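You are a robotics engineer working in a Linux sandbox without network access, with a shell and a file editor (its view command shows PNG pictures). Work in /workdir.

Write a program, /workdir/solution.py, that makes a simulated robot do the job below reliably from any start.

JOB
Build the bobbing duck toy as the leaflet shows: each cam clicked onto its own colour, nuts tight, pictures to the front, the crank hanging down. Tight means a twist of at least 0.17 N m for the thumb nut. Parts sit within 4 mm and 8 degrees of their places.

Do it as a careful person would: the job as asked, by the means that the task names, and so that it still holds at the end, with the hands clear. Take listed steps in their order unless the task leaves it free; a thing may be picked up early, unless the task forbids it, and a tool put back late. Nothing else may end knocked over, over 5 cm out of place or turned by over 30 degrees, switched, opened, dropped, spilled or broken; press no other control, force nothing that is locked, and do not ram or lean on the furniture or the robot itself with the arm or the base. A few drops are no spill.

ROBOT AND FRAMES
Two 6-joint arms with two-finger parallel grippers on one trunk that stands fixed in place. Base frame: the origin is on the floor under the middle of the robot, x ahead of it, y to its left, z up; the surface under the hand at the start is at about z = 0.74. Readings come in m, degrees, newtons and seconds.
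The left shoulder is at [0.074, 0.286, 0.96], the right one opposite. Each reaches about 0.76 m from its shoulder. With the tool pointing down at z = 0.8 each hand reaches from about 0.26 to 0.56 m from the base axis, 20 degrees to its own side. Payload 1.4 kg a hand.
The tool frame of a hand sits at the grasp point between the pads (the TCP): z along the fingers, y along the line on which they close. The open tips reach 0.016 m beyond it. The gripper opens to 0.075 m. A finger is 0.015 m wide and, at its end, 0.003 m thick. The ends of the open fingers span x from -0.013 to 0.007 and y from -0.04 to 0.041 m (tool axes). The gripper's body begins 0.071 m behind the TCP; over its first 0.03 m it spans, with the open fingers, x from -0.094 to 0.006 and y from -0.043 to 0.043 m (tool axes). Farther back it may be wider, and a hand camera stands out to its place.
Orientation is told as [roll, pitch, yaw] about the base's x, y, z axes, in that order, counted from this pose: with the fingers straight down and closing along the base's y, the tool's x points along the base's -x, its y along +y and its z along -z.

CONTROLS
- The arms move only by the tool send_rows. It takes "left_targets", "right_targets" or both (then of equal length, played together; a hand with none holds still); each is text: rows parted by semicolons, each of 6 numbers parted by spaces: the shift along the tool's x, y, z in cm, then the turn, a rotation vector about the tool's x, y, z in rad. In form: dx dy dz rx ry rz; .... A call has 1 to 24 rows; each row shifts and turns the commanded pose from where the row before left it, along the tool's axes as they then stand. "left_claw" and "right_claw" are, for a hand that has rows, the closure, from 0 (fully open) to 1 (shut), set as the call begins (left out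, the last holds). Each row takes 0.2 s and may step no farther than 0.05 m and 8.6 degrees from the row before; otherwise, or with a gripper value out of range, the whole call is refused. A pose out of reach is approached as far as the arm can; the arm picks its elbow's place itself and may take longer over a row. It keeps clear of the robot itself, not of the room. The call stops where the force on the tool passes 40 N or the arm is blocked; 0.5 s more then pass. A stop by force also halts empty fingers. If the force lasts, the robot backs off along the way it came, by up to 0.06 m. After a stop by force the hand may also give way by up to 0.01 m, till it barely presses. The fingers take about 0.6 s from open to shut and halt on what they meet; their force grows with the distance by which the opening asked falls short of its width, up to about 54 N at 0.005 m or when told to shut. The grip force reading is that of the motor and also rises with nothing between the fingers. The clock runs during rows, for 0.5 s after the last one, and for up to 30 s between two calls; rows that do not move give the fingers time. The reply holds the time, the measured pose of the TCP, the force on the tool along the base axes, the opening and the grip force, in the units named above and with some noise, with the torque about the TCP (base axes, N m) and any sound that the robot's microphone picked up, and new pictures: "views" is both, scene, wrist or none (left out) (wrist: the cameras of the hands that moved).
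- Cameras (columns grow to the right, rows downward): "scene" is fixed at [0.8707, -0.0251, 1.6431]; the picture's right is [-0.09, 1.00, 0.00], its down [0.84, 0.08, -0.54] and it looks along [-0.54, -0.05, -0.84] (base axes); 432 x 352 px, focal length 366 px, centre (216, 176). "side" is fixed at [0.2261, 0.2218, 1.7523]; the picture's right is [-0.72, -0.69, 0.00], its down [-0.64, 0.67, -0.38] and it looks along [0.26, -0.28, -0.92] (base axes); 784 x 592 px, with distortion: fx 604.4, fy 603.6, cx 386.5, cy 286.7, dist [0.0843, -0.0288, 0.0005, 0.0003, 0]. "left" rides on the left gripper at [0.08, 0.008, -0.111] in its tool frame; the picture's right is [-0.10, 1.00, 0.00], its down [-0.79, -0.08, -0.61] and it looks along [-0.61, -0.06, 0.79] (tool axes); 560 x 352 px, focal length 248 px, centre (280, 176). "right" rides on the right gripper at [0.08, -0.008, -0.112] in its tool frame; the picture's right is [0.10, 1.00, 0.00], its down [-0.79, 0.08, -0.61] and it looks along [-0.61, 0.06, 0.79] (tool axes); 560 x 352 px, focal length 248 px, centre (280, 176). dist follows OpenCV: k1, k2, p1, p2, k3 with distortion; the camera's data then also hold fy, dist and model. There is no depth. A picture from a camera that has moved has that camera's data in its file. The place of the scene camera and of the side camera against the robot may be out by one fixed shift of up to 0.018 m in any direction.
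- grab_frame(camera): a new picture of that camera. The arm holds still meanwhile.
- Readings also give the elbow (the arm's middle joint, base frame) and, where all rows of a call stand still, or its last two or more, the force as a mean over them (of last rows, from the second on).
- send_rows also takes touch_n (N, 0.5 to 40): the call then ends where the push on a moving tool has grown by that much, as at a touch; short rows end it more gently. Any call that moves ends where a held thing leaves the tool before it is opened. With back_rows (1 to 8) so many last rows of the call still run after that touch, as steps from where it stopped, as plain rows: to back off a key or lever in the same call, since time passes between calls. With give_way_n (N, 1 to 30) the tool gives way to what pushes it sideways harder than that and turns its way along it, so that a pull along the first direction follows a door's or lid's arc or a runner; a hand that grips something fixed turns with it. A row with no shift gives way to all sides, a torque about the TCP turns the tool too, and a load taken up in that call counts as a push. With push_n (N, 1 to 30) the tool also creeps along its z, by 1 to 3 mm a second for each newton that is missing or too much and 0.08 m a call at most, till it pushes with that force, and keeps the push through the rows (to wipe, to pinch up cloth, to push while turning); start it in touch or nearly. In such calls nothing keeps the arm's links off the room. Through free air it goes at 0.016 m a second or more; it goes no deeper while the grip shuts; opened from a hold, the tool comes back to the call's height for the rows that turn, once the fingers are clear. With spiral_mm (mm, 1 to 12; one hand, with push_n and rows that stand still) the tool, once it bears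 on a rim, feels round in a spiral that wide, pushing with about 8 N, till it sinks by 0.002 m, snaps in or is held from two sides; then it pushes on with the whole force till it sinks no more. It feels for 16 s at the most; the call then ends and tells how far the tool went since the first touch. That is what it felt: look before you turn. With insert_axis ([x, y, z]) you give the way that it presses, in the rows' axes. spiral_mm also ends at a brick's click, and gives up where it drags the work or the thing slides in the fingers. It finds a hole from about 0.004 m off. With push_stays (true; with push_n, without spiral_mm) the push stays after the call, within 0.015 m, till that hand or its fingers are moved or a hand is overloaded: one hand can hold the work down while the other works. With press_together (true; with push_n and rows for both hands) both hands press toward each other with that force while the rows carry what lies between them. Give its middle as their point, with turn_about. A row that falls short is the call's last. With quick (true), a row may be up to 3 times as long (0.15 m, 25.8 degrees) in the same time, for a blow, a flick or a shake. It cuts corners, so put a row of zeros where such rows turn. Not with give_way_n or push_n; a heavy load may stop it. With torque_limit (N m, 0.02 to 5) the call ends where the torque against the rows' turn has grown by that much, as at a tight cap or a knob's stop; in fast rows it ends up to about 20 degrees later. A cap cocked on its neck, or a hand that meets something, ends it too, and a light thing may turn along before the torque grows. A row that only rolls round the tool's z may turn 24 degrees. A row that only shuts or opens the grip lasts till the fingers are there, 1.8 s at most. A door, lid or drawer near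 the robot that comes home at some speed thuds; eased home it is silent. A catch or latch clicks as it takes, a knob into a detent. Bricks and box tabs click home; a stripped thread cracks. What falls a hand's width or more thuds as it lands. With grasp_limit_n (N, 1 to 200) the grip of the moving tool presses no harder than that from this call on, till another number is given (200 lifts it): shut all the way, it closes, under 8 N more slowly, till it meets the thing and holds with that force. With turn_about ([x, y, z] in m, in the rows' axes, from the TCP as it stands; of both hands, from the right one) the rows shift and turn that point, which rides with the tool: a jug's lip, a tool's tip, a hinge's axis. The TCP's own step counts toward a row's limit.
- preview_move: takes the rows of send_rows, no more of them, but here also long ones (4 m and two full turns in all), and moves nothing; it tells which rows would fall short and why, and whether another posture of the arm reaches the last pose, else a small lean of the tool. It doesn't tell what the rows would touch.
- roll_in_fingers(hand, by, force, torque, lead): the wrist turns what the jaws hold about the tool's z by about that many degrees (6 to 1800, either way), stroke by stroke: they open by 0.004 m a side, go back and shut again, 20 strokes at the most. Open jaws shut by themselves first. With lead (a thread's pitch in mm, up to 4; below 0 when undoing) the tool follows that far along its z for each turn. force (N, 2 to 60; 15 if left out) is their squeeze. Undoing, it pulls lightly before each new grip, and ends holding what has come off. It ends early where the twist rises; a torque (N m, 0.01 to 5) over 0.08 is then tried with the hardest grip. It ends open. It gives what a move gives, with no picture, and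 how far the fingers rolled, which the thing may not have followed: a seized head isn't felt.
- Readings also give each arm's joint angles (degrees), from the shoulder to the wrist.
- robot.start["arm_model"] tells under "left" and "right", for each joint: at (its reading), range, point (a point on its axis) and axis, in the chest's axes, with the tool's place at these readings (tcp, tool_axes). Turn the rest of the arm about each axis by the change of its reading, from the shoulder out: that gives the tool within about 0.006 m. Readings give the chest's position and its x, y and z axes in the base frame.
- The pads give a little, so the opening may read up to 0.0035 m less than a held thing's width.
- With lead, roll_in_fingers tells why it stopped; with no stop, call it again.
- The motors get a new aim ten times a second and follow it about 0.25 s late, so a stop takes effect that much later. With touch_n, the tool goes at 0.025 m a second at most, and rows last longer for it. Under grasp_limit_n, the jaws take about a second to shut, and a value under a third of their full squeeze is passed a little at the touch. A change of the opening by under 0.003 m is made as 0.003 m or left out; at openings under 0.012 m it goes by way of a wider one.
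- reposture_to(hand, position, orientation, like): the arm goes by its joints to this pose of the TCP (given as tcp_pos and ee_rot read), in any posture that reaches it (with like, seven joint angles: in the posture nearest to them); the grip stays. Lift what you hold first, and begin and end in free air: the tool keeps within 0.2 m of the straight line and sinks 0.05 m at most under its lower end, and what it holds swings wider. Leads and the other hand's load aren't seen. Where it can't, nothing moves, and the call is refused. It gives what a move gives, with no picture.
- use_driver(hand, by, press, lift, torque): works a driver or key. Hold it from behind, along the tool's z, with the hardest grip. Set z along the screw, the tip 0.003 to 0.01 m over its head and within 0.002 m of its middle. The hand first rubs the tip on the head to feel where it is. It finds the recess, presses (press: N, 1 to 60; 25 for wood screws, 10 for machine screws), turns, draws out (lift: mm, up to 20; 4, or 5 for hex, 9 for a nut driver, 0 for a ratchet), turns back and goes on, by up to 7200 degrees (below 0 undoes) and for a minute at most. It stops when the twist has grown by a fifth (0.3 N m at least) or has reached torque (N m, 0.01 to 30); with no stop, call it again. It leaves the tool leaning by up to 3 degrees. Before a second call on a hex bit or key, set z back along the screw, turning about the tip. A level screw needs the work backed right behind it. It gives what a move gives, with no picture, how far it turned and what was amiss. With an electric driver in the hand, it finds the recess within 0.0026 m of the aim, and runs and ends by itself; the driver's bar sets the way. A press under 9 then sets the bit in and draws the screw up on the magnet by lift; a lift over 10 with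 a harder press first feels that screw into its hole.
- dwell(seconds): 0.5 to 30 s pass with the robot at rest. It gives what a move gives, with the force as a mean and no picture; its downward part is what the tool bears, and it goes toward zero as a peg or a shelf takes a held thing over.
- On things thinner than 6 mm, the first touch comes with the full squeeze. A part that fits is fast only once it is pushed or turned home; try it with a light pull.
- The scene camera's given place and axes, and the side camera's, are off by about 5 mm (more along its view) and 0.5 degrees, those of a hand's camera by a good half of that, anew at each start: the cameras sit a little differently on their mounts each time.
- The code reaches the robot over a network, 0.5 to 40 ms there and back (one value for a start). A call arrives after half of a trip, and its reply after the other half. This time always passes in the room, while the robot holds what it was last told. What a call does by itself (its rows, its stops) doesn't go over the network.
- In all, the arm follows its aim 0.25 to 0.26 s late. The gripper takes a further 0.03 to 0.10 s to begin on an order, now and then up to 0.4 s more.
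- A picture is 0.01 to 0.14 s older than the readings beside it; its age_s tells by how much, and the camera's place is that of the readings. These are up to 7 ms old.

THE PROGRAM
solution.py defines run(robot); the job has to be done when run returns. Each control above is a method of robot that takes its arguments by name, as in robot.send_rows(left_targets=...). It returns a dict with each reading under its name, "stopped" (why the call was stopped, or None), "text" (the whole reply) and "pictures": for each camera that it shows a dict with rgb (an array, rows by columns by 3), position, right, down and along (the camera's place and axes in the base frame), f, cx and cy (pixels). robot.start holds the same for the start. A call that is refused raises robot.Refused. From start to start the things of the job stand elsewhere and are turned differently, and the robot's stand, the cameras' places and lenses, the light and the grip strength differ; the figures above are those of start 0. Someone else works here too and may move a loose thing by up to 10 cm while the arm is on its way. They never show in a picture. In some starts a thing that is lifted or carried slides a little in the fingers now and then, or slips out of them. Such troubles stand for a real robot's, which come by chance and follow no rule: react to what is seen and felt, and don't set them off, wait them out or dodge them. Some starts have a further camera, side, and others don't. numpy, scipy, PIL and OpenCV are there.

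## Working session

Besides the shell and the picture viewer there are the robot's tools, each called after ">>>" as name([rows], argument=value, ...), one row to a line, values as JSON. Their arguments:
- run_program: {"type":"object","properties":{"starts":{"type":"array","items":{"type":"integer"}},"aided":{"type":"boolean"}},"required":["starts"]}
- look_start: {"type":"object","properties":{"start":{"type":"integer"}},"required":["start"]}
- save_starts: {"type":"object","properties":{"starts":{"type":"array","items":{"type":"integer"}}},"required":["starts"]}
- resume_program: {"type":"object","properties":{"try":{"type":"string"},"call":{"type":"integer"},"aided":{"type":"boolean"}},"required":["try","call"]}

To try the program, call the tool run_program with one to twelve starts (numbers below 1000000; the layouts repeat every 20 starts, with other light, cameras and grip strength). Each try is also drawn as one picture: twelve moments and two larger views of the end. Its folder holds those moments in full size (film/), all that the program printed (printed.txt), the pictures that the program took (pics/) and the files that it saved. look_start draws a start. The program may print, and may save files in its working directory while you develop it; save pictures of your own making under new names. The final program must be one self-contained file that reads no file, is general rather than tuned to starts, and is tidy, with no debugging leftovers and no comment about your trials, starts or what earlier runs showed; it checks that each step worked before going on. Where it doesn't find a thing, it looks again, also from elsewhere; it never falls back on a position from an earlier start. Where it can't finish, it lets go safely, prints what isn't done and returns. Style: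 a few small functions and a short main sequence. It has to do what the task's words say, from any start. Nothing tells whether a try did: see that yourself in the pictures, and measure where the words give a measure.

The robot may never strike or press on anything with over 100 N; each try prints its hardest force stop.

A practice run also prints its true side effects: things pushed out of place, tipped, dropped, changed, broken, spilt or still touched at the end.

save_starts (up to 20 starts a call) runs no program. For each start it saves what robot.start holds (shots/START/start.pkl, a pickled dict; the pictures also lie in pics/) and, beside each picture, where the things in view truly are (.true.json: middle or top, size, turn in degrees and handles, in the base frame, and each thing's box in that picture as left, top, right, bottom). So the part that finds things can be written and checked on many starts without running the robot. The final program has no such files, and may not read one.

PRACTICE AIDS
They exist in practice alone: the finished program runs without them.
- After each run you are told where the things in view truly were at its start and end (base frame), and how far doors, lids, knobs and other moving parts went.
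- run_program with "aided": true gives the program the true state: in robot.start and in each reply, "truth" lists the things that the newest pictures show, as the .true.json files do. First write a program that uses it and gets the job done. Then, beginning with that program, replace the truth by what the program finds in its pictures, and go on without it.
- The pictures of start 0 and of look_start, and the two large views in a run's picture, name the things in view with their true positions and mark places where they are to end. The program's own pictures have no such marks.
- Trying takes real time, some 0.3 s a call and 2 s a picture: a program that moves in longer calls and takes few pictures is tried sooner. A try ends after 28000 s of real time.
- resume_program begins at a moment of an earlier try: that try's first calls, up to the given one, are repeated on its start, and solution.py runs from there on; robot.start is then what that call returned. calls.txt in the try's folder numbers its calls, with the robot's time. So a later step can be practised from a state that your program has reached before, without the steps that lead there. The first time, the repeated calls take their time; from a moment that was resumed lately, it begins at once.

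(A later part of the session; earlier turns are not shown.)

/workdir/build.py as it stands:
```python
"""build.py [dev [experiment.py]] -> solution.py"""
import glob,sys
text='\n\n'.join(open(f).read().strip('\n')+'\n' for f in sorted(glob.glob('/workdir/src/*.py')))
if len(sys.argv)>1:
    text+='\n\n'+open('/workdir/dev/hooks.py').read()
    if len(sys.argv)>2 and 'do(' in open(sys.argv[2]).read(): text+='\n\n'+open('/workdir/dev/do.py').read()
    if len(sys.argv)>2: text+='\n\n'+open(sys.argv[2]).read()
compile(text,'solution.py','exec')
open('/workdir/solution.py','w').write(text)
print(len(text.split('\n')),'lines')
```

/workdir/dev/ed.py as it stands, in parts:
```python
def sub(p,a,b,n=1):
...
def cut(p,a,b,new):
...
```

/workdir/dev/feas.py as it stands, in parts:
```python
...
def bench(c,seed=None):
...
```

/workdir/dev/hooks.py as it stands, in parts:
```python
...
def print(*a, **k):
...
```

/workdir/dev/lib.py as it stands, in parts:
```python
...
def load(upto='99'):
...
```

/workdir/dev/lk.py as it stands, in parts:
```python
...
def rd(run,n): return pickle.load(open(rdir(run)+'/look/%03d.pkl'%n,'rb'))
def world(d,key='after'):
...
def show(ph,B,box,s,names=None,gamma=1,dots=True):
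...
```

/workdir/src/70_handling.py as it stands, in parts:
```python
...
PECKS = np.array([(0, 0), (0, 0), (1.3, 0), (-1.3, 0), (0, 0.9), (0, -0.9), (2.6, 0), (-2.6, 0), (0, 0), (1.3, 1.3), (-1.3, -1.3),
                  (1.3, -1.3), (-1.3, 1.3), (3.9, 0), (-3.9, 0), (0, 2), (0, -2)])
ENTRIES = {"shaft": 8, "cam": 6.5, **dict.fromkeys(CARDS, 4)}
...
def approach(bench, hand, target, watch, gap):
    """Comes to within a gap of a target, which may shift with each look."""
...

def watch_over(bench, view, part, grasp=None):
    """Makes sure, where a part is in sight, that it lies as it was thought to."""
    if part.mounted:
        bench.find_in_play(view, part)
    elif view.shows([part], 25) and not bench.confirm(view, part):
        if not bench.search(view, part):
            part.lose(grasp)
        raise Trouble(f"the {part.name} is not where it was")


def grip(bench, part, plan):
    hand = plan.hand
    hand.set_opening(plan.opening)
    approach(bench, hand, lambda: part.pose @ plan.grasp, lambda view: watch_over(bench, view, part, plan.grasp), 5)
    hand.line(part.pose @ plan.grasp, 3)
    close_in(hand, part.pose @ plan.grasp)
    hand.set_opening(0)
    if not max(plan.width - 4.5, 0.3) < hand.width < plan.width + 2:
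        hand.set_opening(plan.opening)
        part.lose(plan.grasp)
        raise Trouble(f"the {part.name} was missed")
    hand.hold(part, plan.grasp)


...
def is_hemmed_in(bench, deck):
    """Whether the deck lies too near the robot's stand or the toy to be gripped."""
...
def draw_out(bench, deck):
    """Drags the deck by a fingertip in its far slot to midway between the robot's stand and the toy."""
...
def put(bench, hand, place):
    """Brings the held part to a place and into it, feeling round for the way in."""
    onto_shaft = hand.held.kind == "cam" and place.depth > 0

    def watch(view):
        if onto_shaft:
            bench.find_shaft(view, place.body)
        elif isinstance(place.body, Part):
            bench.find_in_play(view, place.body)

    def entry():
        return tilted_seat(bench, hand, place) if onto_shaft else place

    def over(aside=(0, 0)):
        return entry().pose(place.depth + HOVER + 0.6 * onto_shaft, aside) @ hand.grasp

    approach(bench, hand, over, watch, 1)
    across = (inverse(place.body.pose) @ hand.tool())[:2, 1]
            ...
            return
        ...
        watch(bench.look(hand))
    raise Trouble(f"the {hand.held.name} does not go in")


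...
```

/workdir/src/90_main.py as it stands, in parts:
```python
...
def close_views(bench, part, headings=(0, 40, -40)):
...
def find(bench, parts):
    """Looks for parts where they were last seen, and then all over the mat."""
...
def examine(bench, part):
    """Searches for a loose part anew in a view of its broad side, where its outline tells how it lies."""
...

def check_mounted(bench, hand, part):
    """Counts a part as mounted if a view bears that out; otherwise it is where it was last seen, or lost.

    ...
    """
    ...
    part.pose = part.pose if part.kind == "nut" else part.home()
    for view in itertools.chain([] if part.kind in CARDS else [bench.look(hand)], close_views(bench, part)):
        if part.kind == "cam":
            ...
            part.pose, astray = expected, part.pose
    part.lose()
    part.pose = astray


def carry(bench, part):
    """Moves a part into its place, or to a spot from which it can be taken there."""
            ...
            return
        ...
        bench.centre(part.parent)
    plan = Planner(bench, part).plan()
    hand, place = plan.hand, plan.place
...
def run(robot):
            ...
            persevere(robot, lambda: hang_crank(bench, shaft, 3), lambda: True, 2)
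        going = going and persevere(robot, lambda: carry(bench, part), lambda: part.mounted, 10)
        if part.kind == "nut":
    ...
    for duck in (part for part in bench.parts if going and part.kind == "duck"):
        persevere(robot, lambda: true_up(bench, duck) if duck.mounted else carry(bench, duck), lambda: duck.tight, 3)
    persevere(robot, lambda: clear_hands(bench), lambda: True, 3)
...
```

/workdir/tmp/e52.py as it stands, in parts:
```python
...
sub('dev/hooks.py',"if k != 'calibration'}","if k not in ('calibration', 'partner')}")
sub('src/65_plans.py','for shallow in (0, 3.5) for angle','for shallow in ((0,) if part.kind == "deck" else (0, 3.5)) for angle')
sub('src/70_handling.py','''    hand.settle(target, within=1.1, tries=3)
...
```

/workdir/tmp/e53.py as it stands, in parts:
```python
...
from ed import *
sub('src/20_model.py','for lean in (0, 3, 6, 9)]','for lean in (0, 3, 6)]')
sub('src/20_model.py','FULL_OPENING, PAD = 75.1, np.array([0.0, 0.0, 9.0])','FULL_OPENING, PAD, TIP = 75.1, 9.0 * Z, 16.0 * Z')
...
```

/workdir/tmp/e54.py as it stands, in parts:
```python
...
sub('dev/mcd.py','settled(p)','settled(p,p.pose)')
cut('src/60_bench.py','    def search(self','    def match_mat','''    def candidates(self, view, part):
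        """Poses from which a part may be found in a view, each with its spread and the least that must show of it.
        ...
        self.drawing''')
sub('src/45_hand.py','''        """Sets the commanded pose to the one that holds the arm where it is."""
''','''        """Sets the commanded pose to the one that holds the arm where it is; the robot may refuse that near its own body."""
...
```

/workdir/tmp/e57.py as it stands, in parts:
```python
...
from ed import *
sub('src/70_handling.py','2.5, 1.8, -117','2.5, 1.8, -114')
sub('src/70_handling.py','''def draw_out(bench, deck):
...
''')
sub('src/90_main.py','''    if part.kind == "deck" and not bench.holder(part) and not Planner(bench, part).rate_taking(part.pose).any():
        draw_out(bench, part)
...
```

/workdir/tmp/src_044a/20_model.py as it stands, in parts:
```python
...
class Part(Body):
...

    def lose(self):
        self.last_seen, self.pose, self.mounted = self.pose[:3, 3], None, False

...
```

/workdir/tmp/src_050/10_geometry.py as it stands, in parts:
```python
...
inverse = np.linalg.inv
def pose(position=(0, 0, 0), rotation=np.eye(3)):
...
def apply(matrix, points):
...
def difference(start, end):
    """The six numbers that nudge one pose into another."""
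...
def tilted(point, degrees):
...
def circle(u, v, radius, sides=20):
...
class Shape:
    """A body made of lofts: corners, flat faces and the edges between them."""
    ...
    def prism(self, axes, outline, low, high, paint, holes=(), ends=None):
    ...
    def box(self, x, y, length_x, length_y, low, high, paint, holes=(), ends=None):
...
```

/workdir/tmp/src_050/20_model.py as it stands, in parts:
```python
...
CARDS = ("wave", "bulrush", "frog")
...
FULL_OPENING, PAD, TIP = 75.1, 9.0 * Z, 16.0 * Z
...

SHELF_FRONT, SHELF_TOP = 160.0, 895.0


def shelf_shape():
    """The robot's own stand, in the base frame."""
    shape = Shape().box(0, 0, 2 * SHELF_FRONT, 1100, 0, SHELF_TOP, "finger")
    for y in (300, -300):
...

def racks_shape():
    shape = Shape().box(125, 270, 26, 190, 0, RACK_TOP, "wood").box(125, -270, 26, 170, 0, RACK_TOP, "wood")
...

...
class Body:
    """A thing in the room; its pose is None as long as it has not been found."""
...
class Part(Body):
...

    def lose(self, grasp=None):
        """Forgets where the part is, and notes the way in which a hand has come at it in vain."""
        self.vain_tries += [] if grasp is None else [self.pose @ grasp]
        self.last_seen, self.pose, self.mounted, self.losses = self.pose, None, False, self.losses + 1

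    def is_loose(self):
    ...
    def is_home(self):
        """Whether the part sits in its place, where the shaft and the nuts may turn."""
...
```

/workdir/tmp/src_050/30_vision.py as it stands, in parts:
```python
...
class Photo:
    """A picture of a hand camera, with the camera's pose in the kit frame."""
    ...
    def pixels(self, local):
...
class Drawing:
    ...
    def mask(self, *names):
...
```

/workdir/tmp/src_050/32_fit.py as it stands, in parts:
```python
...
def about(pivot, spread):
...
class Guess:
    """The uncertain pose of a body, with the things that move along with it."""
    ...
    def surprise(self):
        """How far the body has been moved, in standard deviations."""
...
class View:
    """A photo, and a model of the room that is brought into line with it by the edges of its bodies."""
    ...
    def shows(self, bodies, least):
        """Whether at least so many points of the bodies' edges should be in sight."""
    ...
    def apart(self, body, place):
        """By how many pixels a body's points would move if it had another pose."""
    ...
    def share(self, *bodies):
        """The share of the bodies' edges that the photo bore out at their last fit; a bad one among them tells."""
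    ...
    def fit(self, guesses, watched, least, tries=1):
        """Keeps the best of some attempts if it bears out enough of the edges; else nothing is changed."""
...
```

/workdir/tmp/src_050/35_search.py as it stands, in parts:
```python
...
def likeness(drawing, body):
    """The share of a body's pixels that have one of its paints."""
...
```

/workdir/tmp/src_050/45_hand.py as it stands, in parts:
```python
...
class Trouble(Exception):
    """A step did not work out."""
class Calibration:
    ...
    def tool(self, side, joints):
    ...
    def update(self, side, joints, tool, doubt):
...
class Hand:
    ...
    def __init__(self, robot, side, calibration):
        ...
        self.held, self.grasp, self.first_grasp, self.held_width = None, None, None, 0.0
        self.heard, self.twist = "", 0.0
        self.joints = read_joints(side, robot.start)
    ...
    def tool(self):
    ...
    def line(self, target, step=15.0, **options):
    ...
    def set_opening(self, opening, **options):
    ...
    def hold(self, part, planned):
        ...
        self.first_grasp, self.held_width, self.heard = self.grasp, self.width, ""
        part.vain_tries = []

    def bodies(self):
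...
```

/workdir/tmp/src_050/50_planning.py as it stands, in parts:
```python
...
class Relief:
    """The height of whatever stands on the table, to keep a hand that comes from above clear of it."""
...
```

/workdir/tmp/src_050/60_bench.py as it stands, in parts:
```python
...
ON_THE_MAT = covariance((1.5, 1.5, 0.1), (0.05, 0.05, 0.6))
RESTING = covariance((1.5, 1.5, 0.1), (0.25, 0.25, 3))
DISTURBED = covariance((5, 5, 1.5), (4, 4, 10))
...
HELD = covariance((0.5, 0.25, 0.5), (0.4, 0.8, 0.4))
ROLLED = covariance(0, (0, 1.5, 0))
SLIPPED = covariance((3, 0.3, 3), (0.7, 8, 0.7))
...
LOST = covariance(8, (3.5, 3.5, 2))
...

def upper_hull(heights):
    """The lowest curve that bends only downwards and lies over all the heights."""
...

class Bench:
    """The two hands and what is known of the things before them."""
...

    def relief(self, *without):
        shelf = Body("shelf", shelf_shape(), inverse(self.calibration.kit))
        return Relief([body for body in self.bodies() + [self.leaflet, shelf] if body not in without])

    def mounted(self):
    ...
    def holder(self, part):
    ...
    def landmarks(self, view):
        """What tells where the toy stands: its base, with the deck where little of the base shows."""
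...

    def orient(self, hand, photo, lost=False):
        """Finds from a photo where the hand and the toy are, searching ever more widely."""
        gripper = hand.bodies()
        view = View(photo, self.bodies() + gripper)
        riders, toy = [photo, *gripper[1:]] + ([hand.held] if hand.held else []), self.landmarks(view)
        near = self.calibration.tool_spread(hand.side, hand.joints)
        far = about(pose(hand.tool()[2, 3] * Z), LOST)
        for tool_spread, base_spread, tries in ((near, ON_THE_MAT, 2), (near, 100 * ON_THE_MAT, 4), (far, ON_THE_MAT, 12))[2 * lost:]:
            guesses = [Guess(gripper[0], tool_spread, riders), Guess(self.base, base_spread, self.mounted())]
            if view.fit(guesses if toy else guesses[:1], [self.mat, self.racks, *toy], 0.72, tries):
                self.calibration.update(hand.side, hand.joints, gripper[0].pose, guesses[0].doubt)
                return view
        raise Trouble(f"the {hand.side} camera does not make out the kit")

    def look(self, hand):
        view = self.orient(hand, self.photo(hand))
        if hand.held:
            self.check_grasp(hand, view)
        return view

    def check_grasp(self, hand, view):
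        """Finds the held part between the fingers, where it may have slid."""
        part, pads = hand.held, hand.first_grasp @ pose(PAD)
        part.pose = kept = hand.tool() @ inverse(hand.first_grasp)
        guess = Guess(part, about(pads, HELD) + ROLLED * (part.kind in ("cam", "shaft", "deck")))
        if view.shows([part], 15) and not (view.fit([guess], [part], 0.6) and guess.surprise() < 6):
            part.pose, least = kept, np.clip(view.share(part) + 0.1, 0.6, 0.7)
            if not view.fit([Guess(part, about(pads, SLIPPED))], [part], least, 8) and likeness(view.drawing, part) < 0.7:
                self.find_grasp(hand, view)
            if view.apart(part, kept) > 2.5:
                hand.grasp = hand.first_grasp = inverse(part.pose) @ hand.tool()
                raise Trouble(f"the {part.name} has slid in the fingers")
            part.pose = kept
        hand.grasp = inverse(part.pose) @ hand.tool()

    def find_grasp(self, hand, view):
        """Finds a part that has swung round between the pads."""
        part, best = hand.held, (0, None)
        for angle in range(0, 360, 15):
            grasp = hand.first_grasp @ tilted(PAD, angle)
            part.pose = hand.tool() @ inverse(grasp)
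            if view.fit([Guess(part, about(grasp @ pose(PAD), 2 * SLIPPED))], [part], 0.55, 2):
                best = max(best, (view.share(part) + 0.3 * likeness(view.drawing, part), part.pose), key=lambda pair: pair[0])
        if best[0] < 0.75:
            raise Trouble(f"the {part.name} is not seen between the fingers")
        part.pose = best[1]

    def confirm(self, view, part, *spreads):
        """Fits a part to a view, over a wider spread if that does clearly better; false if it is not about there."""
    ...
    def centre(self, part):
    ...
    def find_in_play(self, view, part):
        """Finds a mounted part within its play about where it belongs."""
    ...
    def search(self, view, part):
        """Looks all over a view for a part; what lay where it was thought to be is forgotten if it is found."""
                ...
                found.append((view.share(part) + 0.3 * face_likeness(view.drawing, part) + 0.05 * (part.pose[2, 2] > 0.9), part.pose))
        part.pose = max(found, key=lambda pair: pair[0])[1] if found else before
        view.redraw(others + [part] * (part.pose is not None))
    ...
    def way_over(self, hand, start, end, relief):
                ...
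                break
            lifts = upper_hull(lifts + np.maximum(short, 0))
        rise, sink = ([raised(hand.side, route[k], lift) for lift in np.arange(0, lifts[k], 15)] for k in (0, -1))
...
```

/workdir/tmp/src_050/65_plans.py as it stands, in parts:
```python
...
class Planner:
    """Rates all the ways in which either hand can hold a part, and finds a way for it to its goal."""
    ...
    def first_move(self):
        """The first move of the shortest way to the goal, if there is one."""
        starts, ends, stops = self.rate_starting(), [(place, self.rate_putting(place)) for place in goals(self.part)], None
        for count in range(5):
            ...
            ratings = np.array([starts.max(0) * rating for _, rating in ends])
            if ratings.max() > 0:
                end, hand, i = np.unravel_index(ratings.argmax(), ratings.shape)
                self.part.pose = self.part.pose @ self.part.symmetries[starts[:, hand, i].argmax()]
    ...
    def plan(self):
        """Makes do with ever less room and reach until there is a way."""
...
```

```bash
cd /workdir && cat > tmp/e58.py <<'EOF'
import sys; sys.path.insert(0,'dev')
from ed import *
B='src/60_bench.py'; H='src/70_handling.py'; M='src/90_main.py'; P='src/65_plans.py'
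sub(B,'''    def relief(self, *without):
        shelf = Body("shelf", shelf_shape(), inverse(self.calibration.kit))
        return Relief([body for body in self.bodies() + [self.leaflet, shelf] if body not in without])
''','''    def shelf(self):
        return Body("shelf", SHELF, inverse(self.calibration.kit))

    def relief(self, *without):
        return Relief([body for body in self.bodies() + [self.leaflet, self.shelf()] if body not in without])
''')
cut('src/20_model.py','\n\nSHELF_FRONT, SHELF_TOP','def racks_shape','''SHELF_FRONT, SHELF_TOP = 160.0, 895.0
SHELF = Shape().box(0, 0, 2 * SHELF_FRONT, 1100, 0, SHELF_TOP, "finger")
SHELF.prism("xyz", circle(60, 300, 65), SHELF_TOP, 1030, "finger").prism("xyz", circle(60, -300, 65), SHELF_TOP, 1030, "finger")


''')
cut(B,'    def orient(','    def look(','''    def orient(self, hand, photo, lost=False):
        """Finds from a photo where the hand and the toy are: searches ever more widely, and at last asks for less."""
        gripper = hand.bodies()
        view = View(photo, [*self.bodies(), self.shelf(), *gripper])
        riders, toy = [photo, *gripper[1:]] + ([hand.held] if hand.held else []), self.landmarks(view)
        near = self.calibration.tool_spread(hand.side, hand.joints)
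        far = about(pose(hand.tool()[2, 3] * Z), LOST)
        searches = [(near, ON_THE_MAT, 0.72, 2), (near, PUSHED, 0.72, 4), (far, ON_THE_MAT, 0.72, 12), (near, ON_THE_MAT, 0.55, 2)]
        for tool_spread, base_spread, least, tries in searches[2:3] if lost else searches:
            guesses = [Guess(gripper[0], tool_spread, riders), Guess(self.base, base_spread, self.mounted())]
            if view.fit(guesses if toy else guesses[:1], [self.mat, self.racks, *toy], least, tries):
                self.calibration.update(hand.side, hand.joints, gripper[0].pose, guesses[0].doubt)
                if toy and view.share(*toy) < 0.7:
                    view.fit([Guess(self.base, PUSHED, self.mounted())], toy, view.share(*toy) + 0.2, 6)
                return view
        raise Trouble(f"the {hand.side} camera does not make out the kit")

''')
sub(B,'RESTING = ','PUSHED = 100 * ON_THE_MAT\nRESTING = ')
cut(B,'    def check_grasp(','    def find_grasp(','''    def check_grasp(self, hand, view):
        """Finds the held part between the fingers, where it may have slid."""
        part, pads = hand.held, hand.first_grasp @ pose(PAD)
        part.pose = kept = hand.tool() @ inverse(hand.first_grasp)
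        guess = Guess(part, about(pads, HELD) + ROLLED * (part.kind in ("cam", "shaft", "deck")))
        if view.shows([part], 15) and not (view.fit([guess], [part], 0.6) and guess.surprise() < 6):
            if not self.find_slip(hand, view) and likeness(view.drawing, part) < 0.7:
                self.find_swing(hand, view)
            if view.apart(part, kept) > 2.5:
                hand.grasp = hand.first_grasp = inverse(part.pose) @ hand.tool()
                raise Trouble(f"the {part.name} has slid in the fingers")
            part.pose = kept
        hand.grasp = inverse(part.pose) @ hand.tool()

    def find_slip(self, hand, view):
        """Finds a part that has slid out along the fingers, or has turned a little between the pads."""
        part, found = hand.held, []
        least = np.clip(view.share(part) + 0.1, 0.6, 0.7)
        for slide, spread, tries in [(slide, 2 * HELD, 1) for slide in range(2, 15, 2)] + [(0, SLIPPED, 8)]:
            part.pose = hand.tool() @ pose(slide * Z) @ inverse(hand.first_grasp)
            if view.fit([Guess(part, about(hand.first_grasp @ pose(PAD), spread))], [part], least, tries):
                found.append((view.found[part].sum() - 0.5 * len(view.found[part]), part.pose))
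        part.pose = best_of(found, part.pose)
        return bool(found)

''')
cut(B,'    def find_grasp(','    def confirm(','''    def find_swing(self, hand, view):
        """Finds a part that has swung round between the pads."""
        part, found = hand.held, []
        for angle in range(0, 360, 15):
            grasp = hand.first_grasp @ tilted(PAD, angle)
            part.pose = hand.tool() @ inverse(grasp)
            if view.fit([Guess(part, about(grasp @ pose(PAD), 2 * SLIPPED))], [part], 0.55, 2):
                found.append((view.share(part) + 0.3 * likeness(view.drawing, part), part.pose))
        if all(score < 0.75 for score, _ in found):
            raise Trouble(f"the {part.name} is not seen between the fingers")
        part.pose = best_of(found, None)

''')
sub(B,'part.pose = max(found, key=lambda pair: pair[0])[1] if found else before','part.pose = best_of(found, before)')
sub(B,'def upper_hull(','''def best_of(scored, otherwise):
    return max(scored, key=lambda pair: pair[0], default=(0, otherwise))[1]


def upper_hull(''')
cut(B,'def upper_hull(','class Bench','''def upper_hull(heights, steepest):
    """The lowest curve that lies over all the heights, bends only downwards and is nowhere too steep."""
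    index = np.arange(len(heights))
    hull = (heights - steepest * np.abs(index[:, None] - index)).max(1)
    for i, j in itertools.combinations(index, 2):
        hull[i:j + 1] = np.maximum(hull[i:j + 1], np.interp(index[i:j + 1], (i, j), (hull[i], hull[j])))
    return hull


''')
sub(B,'upper_hull(lifts + np.maximum(short, 0))','upper_hull(lifts + np.maximum(short, 0), 10)')
# handling
sub(H,'(3.9, 0), (-3.9, 0), (0, 2), (0, -2)])','(3.9, 0), (-3.9, 0), (0, 2), (0, -2), (2.6, 2), (-2.6, -2), (2.6, -2), (-2.6, 2)])')
cut(H,'def watch_over(','    hand.line(part.pose @ plan.grasp, 3)','''def watch_over(bench, view, part):
    """Makes sure, where a part is in sight, that it lies as it was thought to."""
    if part.mounted:
        bench.find_in_play(view, part)
    elif view.shows([part], 25) and not bench.confirm(view, part):
        if bench.search(view, part):
            part.vain_tries.pop()
        else:
            part.lose()
        raise Trouble(f"the {part.name} is not where it was")


def grip(bench, part, plan):
    """Shuts the fingers on a part; the try counts as vain until they hold it."""
    hand = plan.hand
    part.vain_tries.append(part.pose @ plan.grasp)
    hand.set_opening(plan.opening)
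    approach(bench, hand, lambda: part.pose @ plan.grasp, lambda view: watch_over(bench, view, part), 5)
''')
sub(H,'part.vain_tries.pop()','del part.vain_tries[-1:]')
sub(H,'part.lose(plan.grasp)','part.lose()')
cut('src/20_model.py','    def lose(','        self.last_seen, self.pose, self.mounted','''    def lose(self):
''')
sub(H,'''    onto_shaft = hand.held.kind == "cam" and place.depth > 0
''','''    onto_shaft, planned = hand.held.kind == "cam" and place.depth > 0, place.pose()
''')
sub(H,'''            bench.find_in_play(view, place.body)

    def entry''','''            bench.find_in_play(view, place.body)
        if np.linalg.norm(difference(planned, place.pose())[:3]) > 9:
            raise Trouble("the toy has shifted")

    def entry''')
sub(H,'''    raise Trouble(f"the {hand.held.name} does not go in")''','''    hand.vain_puts += 1
    raise Trouble(f"the {hand.held.name} does not go in")''')
sub('src/45_hand.py','self.heard, self.twist = "", 0.0','self.heard, self.twist, self.vain_puts = "", 0.0, 0')
sub('src/45_hand.py','        part.vain_tries = []\n','        part.vain_tries, self.vain_puts = [], 0\n')
sub(P,'''        """The first move of the shortest way to the goal, if there is one."""
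''','''        """The first move of the shortest way to the goal, if any; a loose part that will not go in is to be taken anew."""
        fewest = int(self.holder is not None and self.holder.vain_puts > 1 and self.part.is_loose())
''')
sub(P,'            if ratings.max() > 0:\n                end','            if ratings.max() > 0 and count >= fewest:\n                end')
# main
sub(M,'def check_mounted(bench, hand, part):','def check_mounted(bench, part, hand=None):')
sub(M,'[] if part.kind in CARDS else [bench.look(hand)]','[bench.look(hand)] if hand and part.kind not in CARDS else []')
sub(M,'check_mounted(bench, hand, part)','check_mounted(bench, part, hand)')
cut(M,'def carry(','    plan = Planner(bench, part).plan()','''def prepare(bench, part):
    """Makes sure how a part lies, or else, as a hand hides it while holding the part, how what it is to sit on leans."""
    if part.parent in bench.parts and part.kind != "cam":
        bench.centre(part.parent)
        if bench.holder(part):
            any(bench.find_in_play(view, part.parent) for view in close_views(bench, part.parent))
    if part.is_loose() and not bench.holder(part):
        examine(bench, part)
    for _ in range(3):
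        if part.kind == "deck" and not bench.holder(part) and is_hemmed_in(bench, part):
            draw_out(bench, part)


def carry(bench, part):
    """Moves a part into its place, or to a spot from which it can be taken there."""
    if part.pose is None:
        if not find(bench, [part]):
            raise Trouble(f"the {part.name} was not found")
        part.mounted = part.is_home() and (part.tight or part.kind != "cam")
    if part.mounted:
        check_mounted(bench, part)
        return
    prepare(bench, part)
''')
EOF
python3 tmp/e58.py && grep -n "check_mounted\|find_grasp\|lose" dev/hooks.py; sed -n 1,30p src/20_model.py | tail -14; grep -n "def prism" -A12 src/10_geometry.py | grep return; grep -n "def views" -A12 src/90_main.py | grep -n held
```

```text
def finger_shape(side):
    return Shape().loft("xyz", [(z, [(x, side * y) for x, y in ((heel, inner), (6.1, inner), (6.1, outer), (heel, outer))])
                                for z, heel, inner, outer in FINGER_SECTIONS], "finger")


FINGERS = {side: finger_shape(side) for side in (1, -1)}
PALM = Shape().box(-44, 0, 100, 86, -101, -71, "finger").box(-44, 0, 60, 60, -150, -101, "finger")
WRIST = Shape().box(-44, 0, 90, 90, -260, -150, "finger").box(28, 0, 84, 24, -130, -118, "finger")
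WRIST.box(89, 0, 38, 48, -140, -101, "finger")
SHELF_FRONT, SHELF_TOP = 160.0, 895.0
SHELF = Shape().box(0, 0, 2 * SHELF_FRONT, 1100, 0, SHELF_TOP, "finger")
SHELF.prism("xyz", circle(60, 300, 65), SHELF_TOP, 1030, "finger").prism("xyz", circle(60, -300, 65), SHELF_TOP, 1030, "finger")
113-        return self.loft(axes, [(low, outline), (high, outline)], paint, holes, ends)
116-        return self.prism("xyz", rectangle(x, y, length_x, length_y), low, high, paint, holes, ends)
7:14-            if hand.leeway(tool) > 0 and hand.allowed(tool, hand.cloud()) and not hand.held:
```

```bash
cd /workdir && python3 - <<'EOF'
import sys; sys.path.insert(0,'dev')
from ed import *
sub('src/90_main.py','''        part.mounted = part.is_home() and (part.tight or part.kind != "cam")
    if part.mounted:
        check_mounted(bench, part)
        return
''','''        part.mounted = part.is_home() and (part.tight or part.kind != "cam")
    elif part.mounted:
        check_mounted(bench, part)
        return
    if part.mounted:
        return
''')
cut('src/90_main.py','def carry(','    prepare(bench, part)','''def recover(bench, part):
    """Finds a lost part, which may after all be in its place."""
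    if not find(bench, [part]):
        raise Trouble(f"the {part.name} was not found")
    part.mounted = part.is_home() and (part.tight or part.kind != "cam")


def mount(bench, part):
    """Takes the next step in getting a part into its place."""
    (recover if part.pose is None else check_mounted if part.mounted else carry)(bench, part)


def carry(bench, part):
    """Moves a part into its place, or to a spot from which it can be taken there."""
''')
sub('src/90_main.py','lambda: carry(bench, part), lambda: part.mounted, 10)','lambda: mount(bench, part), lambda: part.mounted, 16)')
sub('src/90_main.py','else carry(bench, duck), lambda: duck.tight, 3)','else mount(bench, duck), lambda: duck.tight, 4)')
EOF
cat > dev/t52.py <<'EOF'
from lk import *
import types
d=rd('50:116',64); ph,B=world(d,'poses'); B['shelf']=Body('shelf',SHELF,inverse(d['kit']))
view=View(ph,list(B.values())); g=[Guess(B['palm'],d['spread'],[ph,B['finger 1'],B['finger -1']]),Guess(B['base'],ON_THE_MAT,[B[n] for n in d['mounted']])]
print(view.fit(g,[B['mat'],B['racks'],B['base']],0.72,2),[ (view.found[B[k]].mean(),len(view.found[B[k]])) for k in ('mat','racks','base')])
im=show(ph,B,(0,0,560,352),1.3); m=cv2.resize(view.drawing.mask('shelf').astype(np.uint8),im.shape[1::-1]); im[cv2.morphologyEx(m,cv2.MORPH_GRADIENT,np.ones((2,2)))>0]=(0,255,0); cv2.imwrite('/workdir/tmp/a.png',im)
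for run,n in (('50:114',16),('50:117',128),('45:103',120),('50:117',110),('50:115',133),('45:109',21),('45:109',118),('45:105',123)):
    d=rd(run,n); ph,B=world(d); part=B[d['held']]; tool=ph.pose@inverse(d['mount'])
    hand=types.SimpleNamespace(held=part,first_grasp=d['grasp'],tool=lambda:tool); b=Bench.__new__(Bench); view=View(ph,list(B.values())); t=time.time()
    try: b.check_grasp(hand,view); r='kept'
    except Trouble as e: r=e
    print(run,n,r,difference(inverse(d['grasp'])@d['grasp']@pose(PAD),d['grasp']@inverse(hand.grasp)@pose(PAD))*(1,1,1,57,57,57),'%.1fs'%(time.time()-t))
d=rd('50:112',7); ph,B=world(d); view=View(ph,list(B.values())); p=B['base'].pose
print(view.fit([Guess(B['base'],PUSHED)],[B['base']],0.75,6),view.share(B['base']),difference(p,B['base'].pose))
EOF
cd dev && python3 t52.py
```

```text
True [(np.float64(0.9569377990430622), 209), (np.float64(0.9696969696969697), 33), (np.float64(1.0), 243)]
50:114 16 the left cheek has slid in the fingers [ 0.36  0.2  -2.84 -0.58 -0.03 -0.19] 3.3s
50:117 128 the blue cam's duck has slid in the fingers [-0.05 -2.51  2.56 -7.67 -0.25 -0.03] 1.4s
45:103 120 the green cam's duck has slid in the fingers [-0.01 -2.25  1.18 -1.74 -0.05 -0.1 ] 1.4s
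50:117 110 kept [ 0. -0. -0.  0.  0. -0.] 2.0s
50:115 133 kept [ 0.  0.  0. -0. -0. -0.] 3.0s
45:109 21 kept [ 0.  0.  0. -0. -0. -0.] 0.0s
45:109 118 kept [-0. -0.  0. -0. -0.  0.] 2.6s
45:105 123 kept [ 0. -0. -0. -0.  0. -0.] 0.0s
True 0.9142857142857143 [  0.31 -19.52   0.1    0.     0.    -0.01]
```

View /workdir/tmp/a.png

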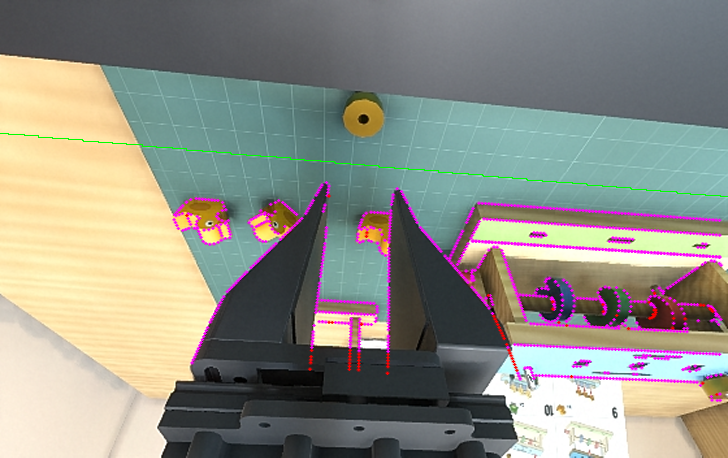

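```bash
cd /workdir/dev && cat > t53.py <<'EOF'
from lk import *
xs=np.arange(120,175,1.); zs=np.arange(820,910,1.); ys=np.arange(-400,400,6.)
total=np.zeros((len(xs),len(zs))); used=0
for s in (116,111,114,117,119,112):
    for f in sorted(glob.glob('/workdir/runs/050_start%d/look/*.pkl'%s))[::3]:
        d=pickle.load(open(f,'rb')); cam=d['kit']@d['camera_after']
        if cam[0,3]>300: continue
        ph=Photo(dict(rgb=d['rgb'],f=d['f'],cx=280,cy=176),cam)
        g=cv2.GaussianBlur(d['rgb'].astype(np.float32),(0,0),1.2); m=np.sqrt((cv2.Sobel(g,-1,1,0)**2+cv2.Sobel(g,-1,0,1)**2).sum(2)); m=m/(m+60)
        P=np.stack(np.meshgrid(xs,zs,ys,indexing='ij'),-1)[...,[0,2,1]]; L=apply(inverse(cam),P.reshape(-1,3)); px=ph.pixels(L)
        ok=(L[:,2]>10)&(px[:,0]>2)&(px[:,0]<557)&(px[:,1]>2)&(px[:,1]<349)
        v=np.zeros(len(px)); v[ok]=m[px[ok,1].round().astype(int),px[ok,0].round().astype(int)]-0.3
        total+=v.reshape(len(xs),len(zs),-1).sum(2); used+=1
print(used)
for k in np.argsort(-total.ravel())[:8]: i,j=np.unravel_index(k,total.shape); print(xs[i],zs[j],total[i,j].round())
EOF
python3 t53.py
```

```text
106
162.0 858.0 246.0
162.0 857.0 230.0
163.0 858.0 214.0
163.0 857.0 165.0
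161.0 857.0 159.0
160.0 856.0 148.0
161.0 856.0 146.0
164.0 859.0 140.0
```

```bash
cd /workdir && python3 - <<'EOF'
import sys; sys.path.insert(0,'dev')
from ed import *
cut('src/20_model.py','SHELF_FRONT, SHELF_TOP =','def racks_shape','''
# The robot's own stand in the base frame, and the room round it that the arms have to leave free.
STAND = Shape().box(0, 0, 324, 1100, 0, 858, "finger")
SHELF_FRONT, SHELF_TOP = 160.0, 895.0
SHELF = Shape().box(0, 0, 2 * SHELF_FRONT, 1100, 0, SHELF_TOP, "finger")
SHELF.prism("xyz", circle(60, 300, 65), SHELF_TOP, 1030, "finger").prism("xyz", circle(60, -300, 65), SHELF_TOP, 1030, "finger")


''')
B='src/60_bench.py'
sub(B,'''    def shelf(self):
        return Body("shelf", SHELF, inverse(self.calibration.kit))
''','''    def stand(self, shape):
        return Body("stand", shape, inverse(self.calibration.kit))
''')
sub(B,'[self.leaflet, self.shelf()]','[self.leaflet, self.stand(SHELF)]')
sub(B,'self.shelf(), *gripper','self.stand(STAND), *gripper')
sub('dev/t52.py',"Body('shelf',SHELF","Body('shelf',STAND")
EOF
cd dev; python3 t52.py | head -1; sed -n 66,143p ../src/35_search.py
```

```text
True [(np.float64(0.9575221238938053), 565), (np.float64(0.9696969696969697), 33), (np.float64(1.0), 243)]
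            poses.append(pose(-depth * Z, rotation) @ pose(-part.middle))
    return poses


def settled(part, place):
    """The pose in which a part comes to rest when it is let go over the mat."""
    rests = [rest @ symmetry for rest in resting_poses(part) for symmetry in part.symmetries]
    rest = max(rests, key=lambda rest: rest[2, :3] @ place[2, :3])
    swing = Rotation.align_vectors([Z], [place[:3, :3] @ rest[2, :3]])[0].as_matrix()
    return pose((*apply(place, part.middle)[:2], apply(rest, part.middle)[2]), swing @ place[:3, :3]) @ pose(-part.middle)


def silhouette(photo, shape, place, scale):
    """The shape's outline in a scaled photo, as a small picture with a border, and where its corner lies."""
    pixels = photo.project(apply(place, shape.corners)).clip(-WIDTH, 2 * WIDTH) * scale
    corner = np.floor(pixels.min(0)).astype(int) - 3
    picture = np.zeros(np.ceil(pixels.max(0) - corner + 4).astype(int)[::-1], np.uint8)
    spots = np.round((pixels - corner) * 16).astype(np.int32)
    for loops in shape.loops:
        cv2.fillPoly(picture, [spots[loop] for loop in loops], 1, shift=4)
    return picture, corner


def match_blob(drawing, part, evidence, blob, level):
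    """Scores and poses in which a part, resting at a level, would cover a blob best."""
    photo, shape, size = drawing.photo, part.shape, np.linalg.norm(np.ptp(part.shape.corners, axis=0))
    left, top, width, height = blob
    centre = np.array([left + width / 2, top + height / 2])
    scale = min(1.0, 45 * np.linalg.norm(photo.on_level(centre, level) - photo.pose[:3, 3]) / (size * photo.focal))
    border = 160
    small = np.pad(cv2.resize(evidence, None, fx=scale, fy=scale, interpolation=cv2.INTER_AREA), border)
    reach = int(min(max(width, height) * scale / 2 + 4, 40))
    matches = []
    for rest, yaw in itertools.product(resting_poses(part), range(0, 360, 10)):
        middle = level + apply(rest, shape.corners)[:, 2].max() / 2
        place = pose((*photo.on_level(centre, middle)[:2], level), turn(Z, yaw)) @ rest
        picture, corner = silhouette(photo, shape, place, scale)
        template = (1.4 * picture - 0.4 * cv2.dilate(picture, np.ones((5, 5)))).astype(np.float32)
        u, v = (corner + border - reach).clip(0)
        window = small[v:v + len(picture) + 2 * reach, u:u + picture.shape[1] + 2 * reach]
        if min(np.subtract(window.shape, picture.shape)) >= 0:
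            _, score, _, spot = cv2.minMaxLoc(cv2.matchTemplate(window, template, cv2.TM_CCORR))
            shift = photo.on_level(centre + (np.add(spot, (u, v)) - border - corner) / scale, middle) - photo.on_level(centre, middle)
            matches.append((score / scale ** 2, shifted(place, shift)))
    return sorted(matches, key=lambda match: -match[0])


def sightings(drawing, part):
    """For each patch of a part's colours that the drawing does not explain: the likeliest poses."""
    photo, shape = drawing.photo, part.shape
    hidden = cv2.dilate((drawing.paints == "finger")[drawing.face].astype(np.uint8), np.ones((9, 9))) > 0
    mask, own = unexplained(drawing, shape, ~hidden)
    evidence = np.where(hidden, 0, 1.6 * mask + 0.4 * own - 1).astype(np.float32)
    near_own = cv2.dilate(cv2.morphologyEx(own.astype(np.uint8), cv2.MORPH_OPEN, np.ones((3, 3))), np.ones((9, 9)))
    _, _, boxes, centres = cv2.connectedComponentsWithStats(near_own * mask)
    smallest = np.prod(np.sort(np.ptp(shape.corners, axis=0))[:2])
    for box, centre in sorted(zip(boxes[1:], centres[1:]), key=lambda pair: -pair[0][4]):
        nearness = drawing.nearness[int(centre[1]), int(centre[0])]
        ground = apply(photo.pose, photo.rays(centre) / nearness) if nearness > 0 else photo.on_level(centre, TABLE_TOP)
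        distance = apply(inverse(photo.pose), ground)[2]
        on_table = TABLE_X[0] < ground[0] < TABLE_X[1] and TABLE_Y[0] < ground[1] < TABLE_Y[1] and distance > 0
        if on_table and box[4] * (distance / photo.focal) ** 2 > 0.35 * smallest:
            matches = []
            for level in {round(ground[2]), 0} if ground[2] > 1 else {round(ground[2])}:
                matches += match_blob(drawing, part, evidence, box[:4], level)
            yield distinct(shape, sorted(matches, key=lambda match: -match[0]))


def distinct(shape, matches, count=5):
    """The best few poses that differ in where they put the shape's surface, or in the paints that face up."""
    kept, seen = [], []
    for score, place in matches[:40]:
        points, paints = apply(place, cloud_of(shape)), set(np.compress(shape.normals @ place[2, :3] > 0.9, shape.paints))
        novel = all(paints != others or tree.query(points)[0].max() > 4 for tree, others in seen)
        if score > 0.6 * matches[0][0] > 0 and len(kept) < count and novel:
            kept.append((score, place))
            seen.append((cKDTree(points), paints))
    return kept
```

View /workdir/tmp/a.png

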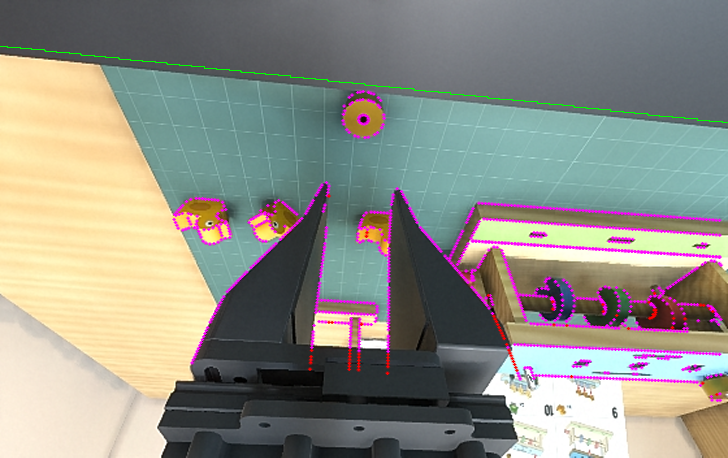

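```bash
cd /workdir && sed -i 's/STAND = Shape().box(0, 0, 324, 1100, 0, 858/STAND = Shape().box(0, 0, 326, 1100, 0, 859/' src/20_model.py && sed -n 80,200p dev/hooks.py | cut -c1-220
```

```text
    return bench
def part(bench, name): return next(p for p in bench.parts if p.name == name)
_main = globals().get('run')
def run(robot):
    global _LOG
    _LOG = open('log.txt', 'w')
    try: (globals().get('experiment') or _main)(_Robot(robot))
    except Exception:
        log(traceback.format_exc()); print(traceback.format_exc()[-160:])
    pickle.dump(_REC, open('sends.pkl', 'wb'))
    log('END real %.0f cpu %.0f' % (time.time() - _T0, time.process_time()))
def _where(hand, place):
    P = inverse(place.pose()) @ hand.held.pose; return p6(P)
def _wrap(name, before=None, after=None):
    f = globals()[name]
    def g(*a, **k):
        if before: log(name, before(*a, **k))
        r = f(*a, **k)
        if after: log(name, '->', after(r, *a, **k))
        return r
    globals()[name] = g
_wrap('take', lambda b, p, pl: '%s %s w%.0f lean %.0f leeway %.0f' % (p.name, pl.hand.side, pl.width, np.degrees(np.arccos(-(p.pose @ pl.grasp)[2, 2].clip(-1, 1))), pl.hand.leeway(p.pose @ pl.grasp)),
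      lambda r, b, p, pl: 'width %.1f/%.1f grasp off %s' % (pl.hand.held_width, pl.hand.width, p6(inverse(pl.grasp) @ pl.hand.grasp)))
_wrap('slide_in', lambda h, pl, aside: '%s from %s' % (np.round(aside, 1), _where(h, pl)), lambda r, h, pl, aside: '%s %s' % (r, _where(h, pl)))
_press = press
def press(hand, place, force, *a):
    before = _where(hand, place); r = _press(hand, place, force, *a); log('   press', force, a, before, '->', _where(hand, place), hand.reply[hand.side + '_ft_force']); return r
_find_turn = Bench.find_turn
def _logged_find_turn(self, view, shaft):
    a = _find_turn(self, view, shaft); log('   turn %.1f' % a); return a
Bench.find_turn = _logged_find_turn
_wrap('hook_on', lambda b, h, seat, pl, aside: '%s tilt %.0f from %s' % (np.round(aside, 1), np.degrees(rotvec(inverse(pl.body.pose) @ seat.body.pose)[1]), _where(h, seat)), lambda r, b, h, seat, pl, aside: '%s %s' % (r,
_carry = carry
def carry(bench, p):
    _BENCH[0] = bench
    checkpoint(bench, 'carry ' + p.name)
    try: _carry(bench, p)
    except Trouble as t: log('TROUBLE', t); raise
    except Exception: log('ERROR', traceback.format_exc()); raise
    log('DONE' if p.mounted else 'NOT HOME', p.name, 'lost' if p.pose is None else p6(inverse(bench.base.pose @ p.goal) @ p.pose))
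_stroke = stroke
def stroke(b, h, nut, headings):
    n = len(_REC); r = _stroke(b, h, nut, headings)
    log('stroke', h.side[0], r, 'turned', nut.turned, 'w %.1f' % h.width, ' '.join('%.2f' % x['torque'][2] for x in _REC[n:])); return r
_tighten = tighten
def tighten(bench, p):
    checkpoint(bench, 'tighten ' + p.name)
    try: _tighten(bench, p)
    except Trouble as t: log('TROUBLE', t); raise
    except Exception: log('ERROR', traceback.format_exc()); raise
_wrap('draw_out', lambda b, d: p6(d.pose), lambda r, b, d: p6(d.pose))
_wrap('set_crank', lambda b, s, a: '%.1f' % a)
_wrap('hang_crank', lambda b, s, w: '', lambda r, b, s, w: 'angle %.1f base %s' % (b.shaft_angle(s), p6(b.base.pose)))
_wrap('put', lambda b, h, pl: '%s -> %s %s' % (h.held.name, pl.body.name, p6(pl.offset)))
def print(*a, **k):
    import builtins
    if 'file' in k: return builtins.print(*a, **k)
    log('PRINT', *a)
    if not str(a[0]).startswith('Trying'): builtins.print(*a)
_wrap('duck_offset', None, lambda r, b, d: '%s %s' % (d.name, np.round(r, 1)))
```

```bash
cd /workdir && sed -i 's/^_carry = carry/_carry = mount/; s/^def carry(bench, p):/def mount(bench, p):/' dev/hooks.py && cat exp/e18.py && python3 build.py dev && python3 -c "import runpy; runpy.run_path('solution.py')" && cp -r src tmp/src_051
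```

```text
CK={'27':830,'21':793,'38':828,'39':810}
def experiment(robot):
    s=os.getcwd().split('start')[-1]
    bench=restore(robot,'/workdir/runs/038_start%s/ck/%d.pkl'%(s,CK[s])); going=True; shaft=part(bench,'crank shaft')
    for p in bench.parts:
        if p.mounted: continue
        going = going and persevere(robot, lambda: carry(bench, p), lambda: p.mounted, 4)
    persevere(robot, lambda: hang_crank(bench, shaft), lambda: True, 2)
    persevere(robot, lambda: clear_hands(bench), lambda: True, 3)
2415 lines
```

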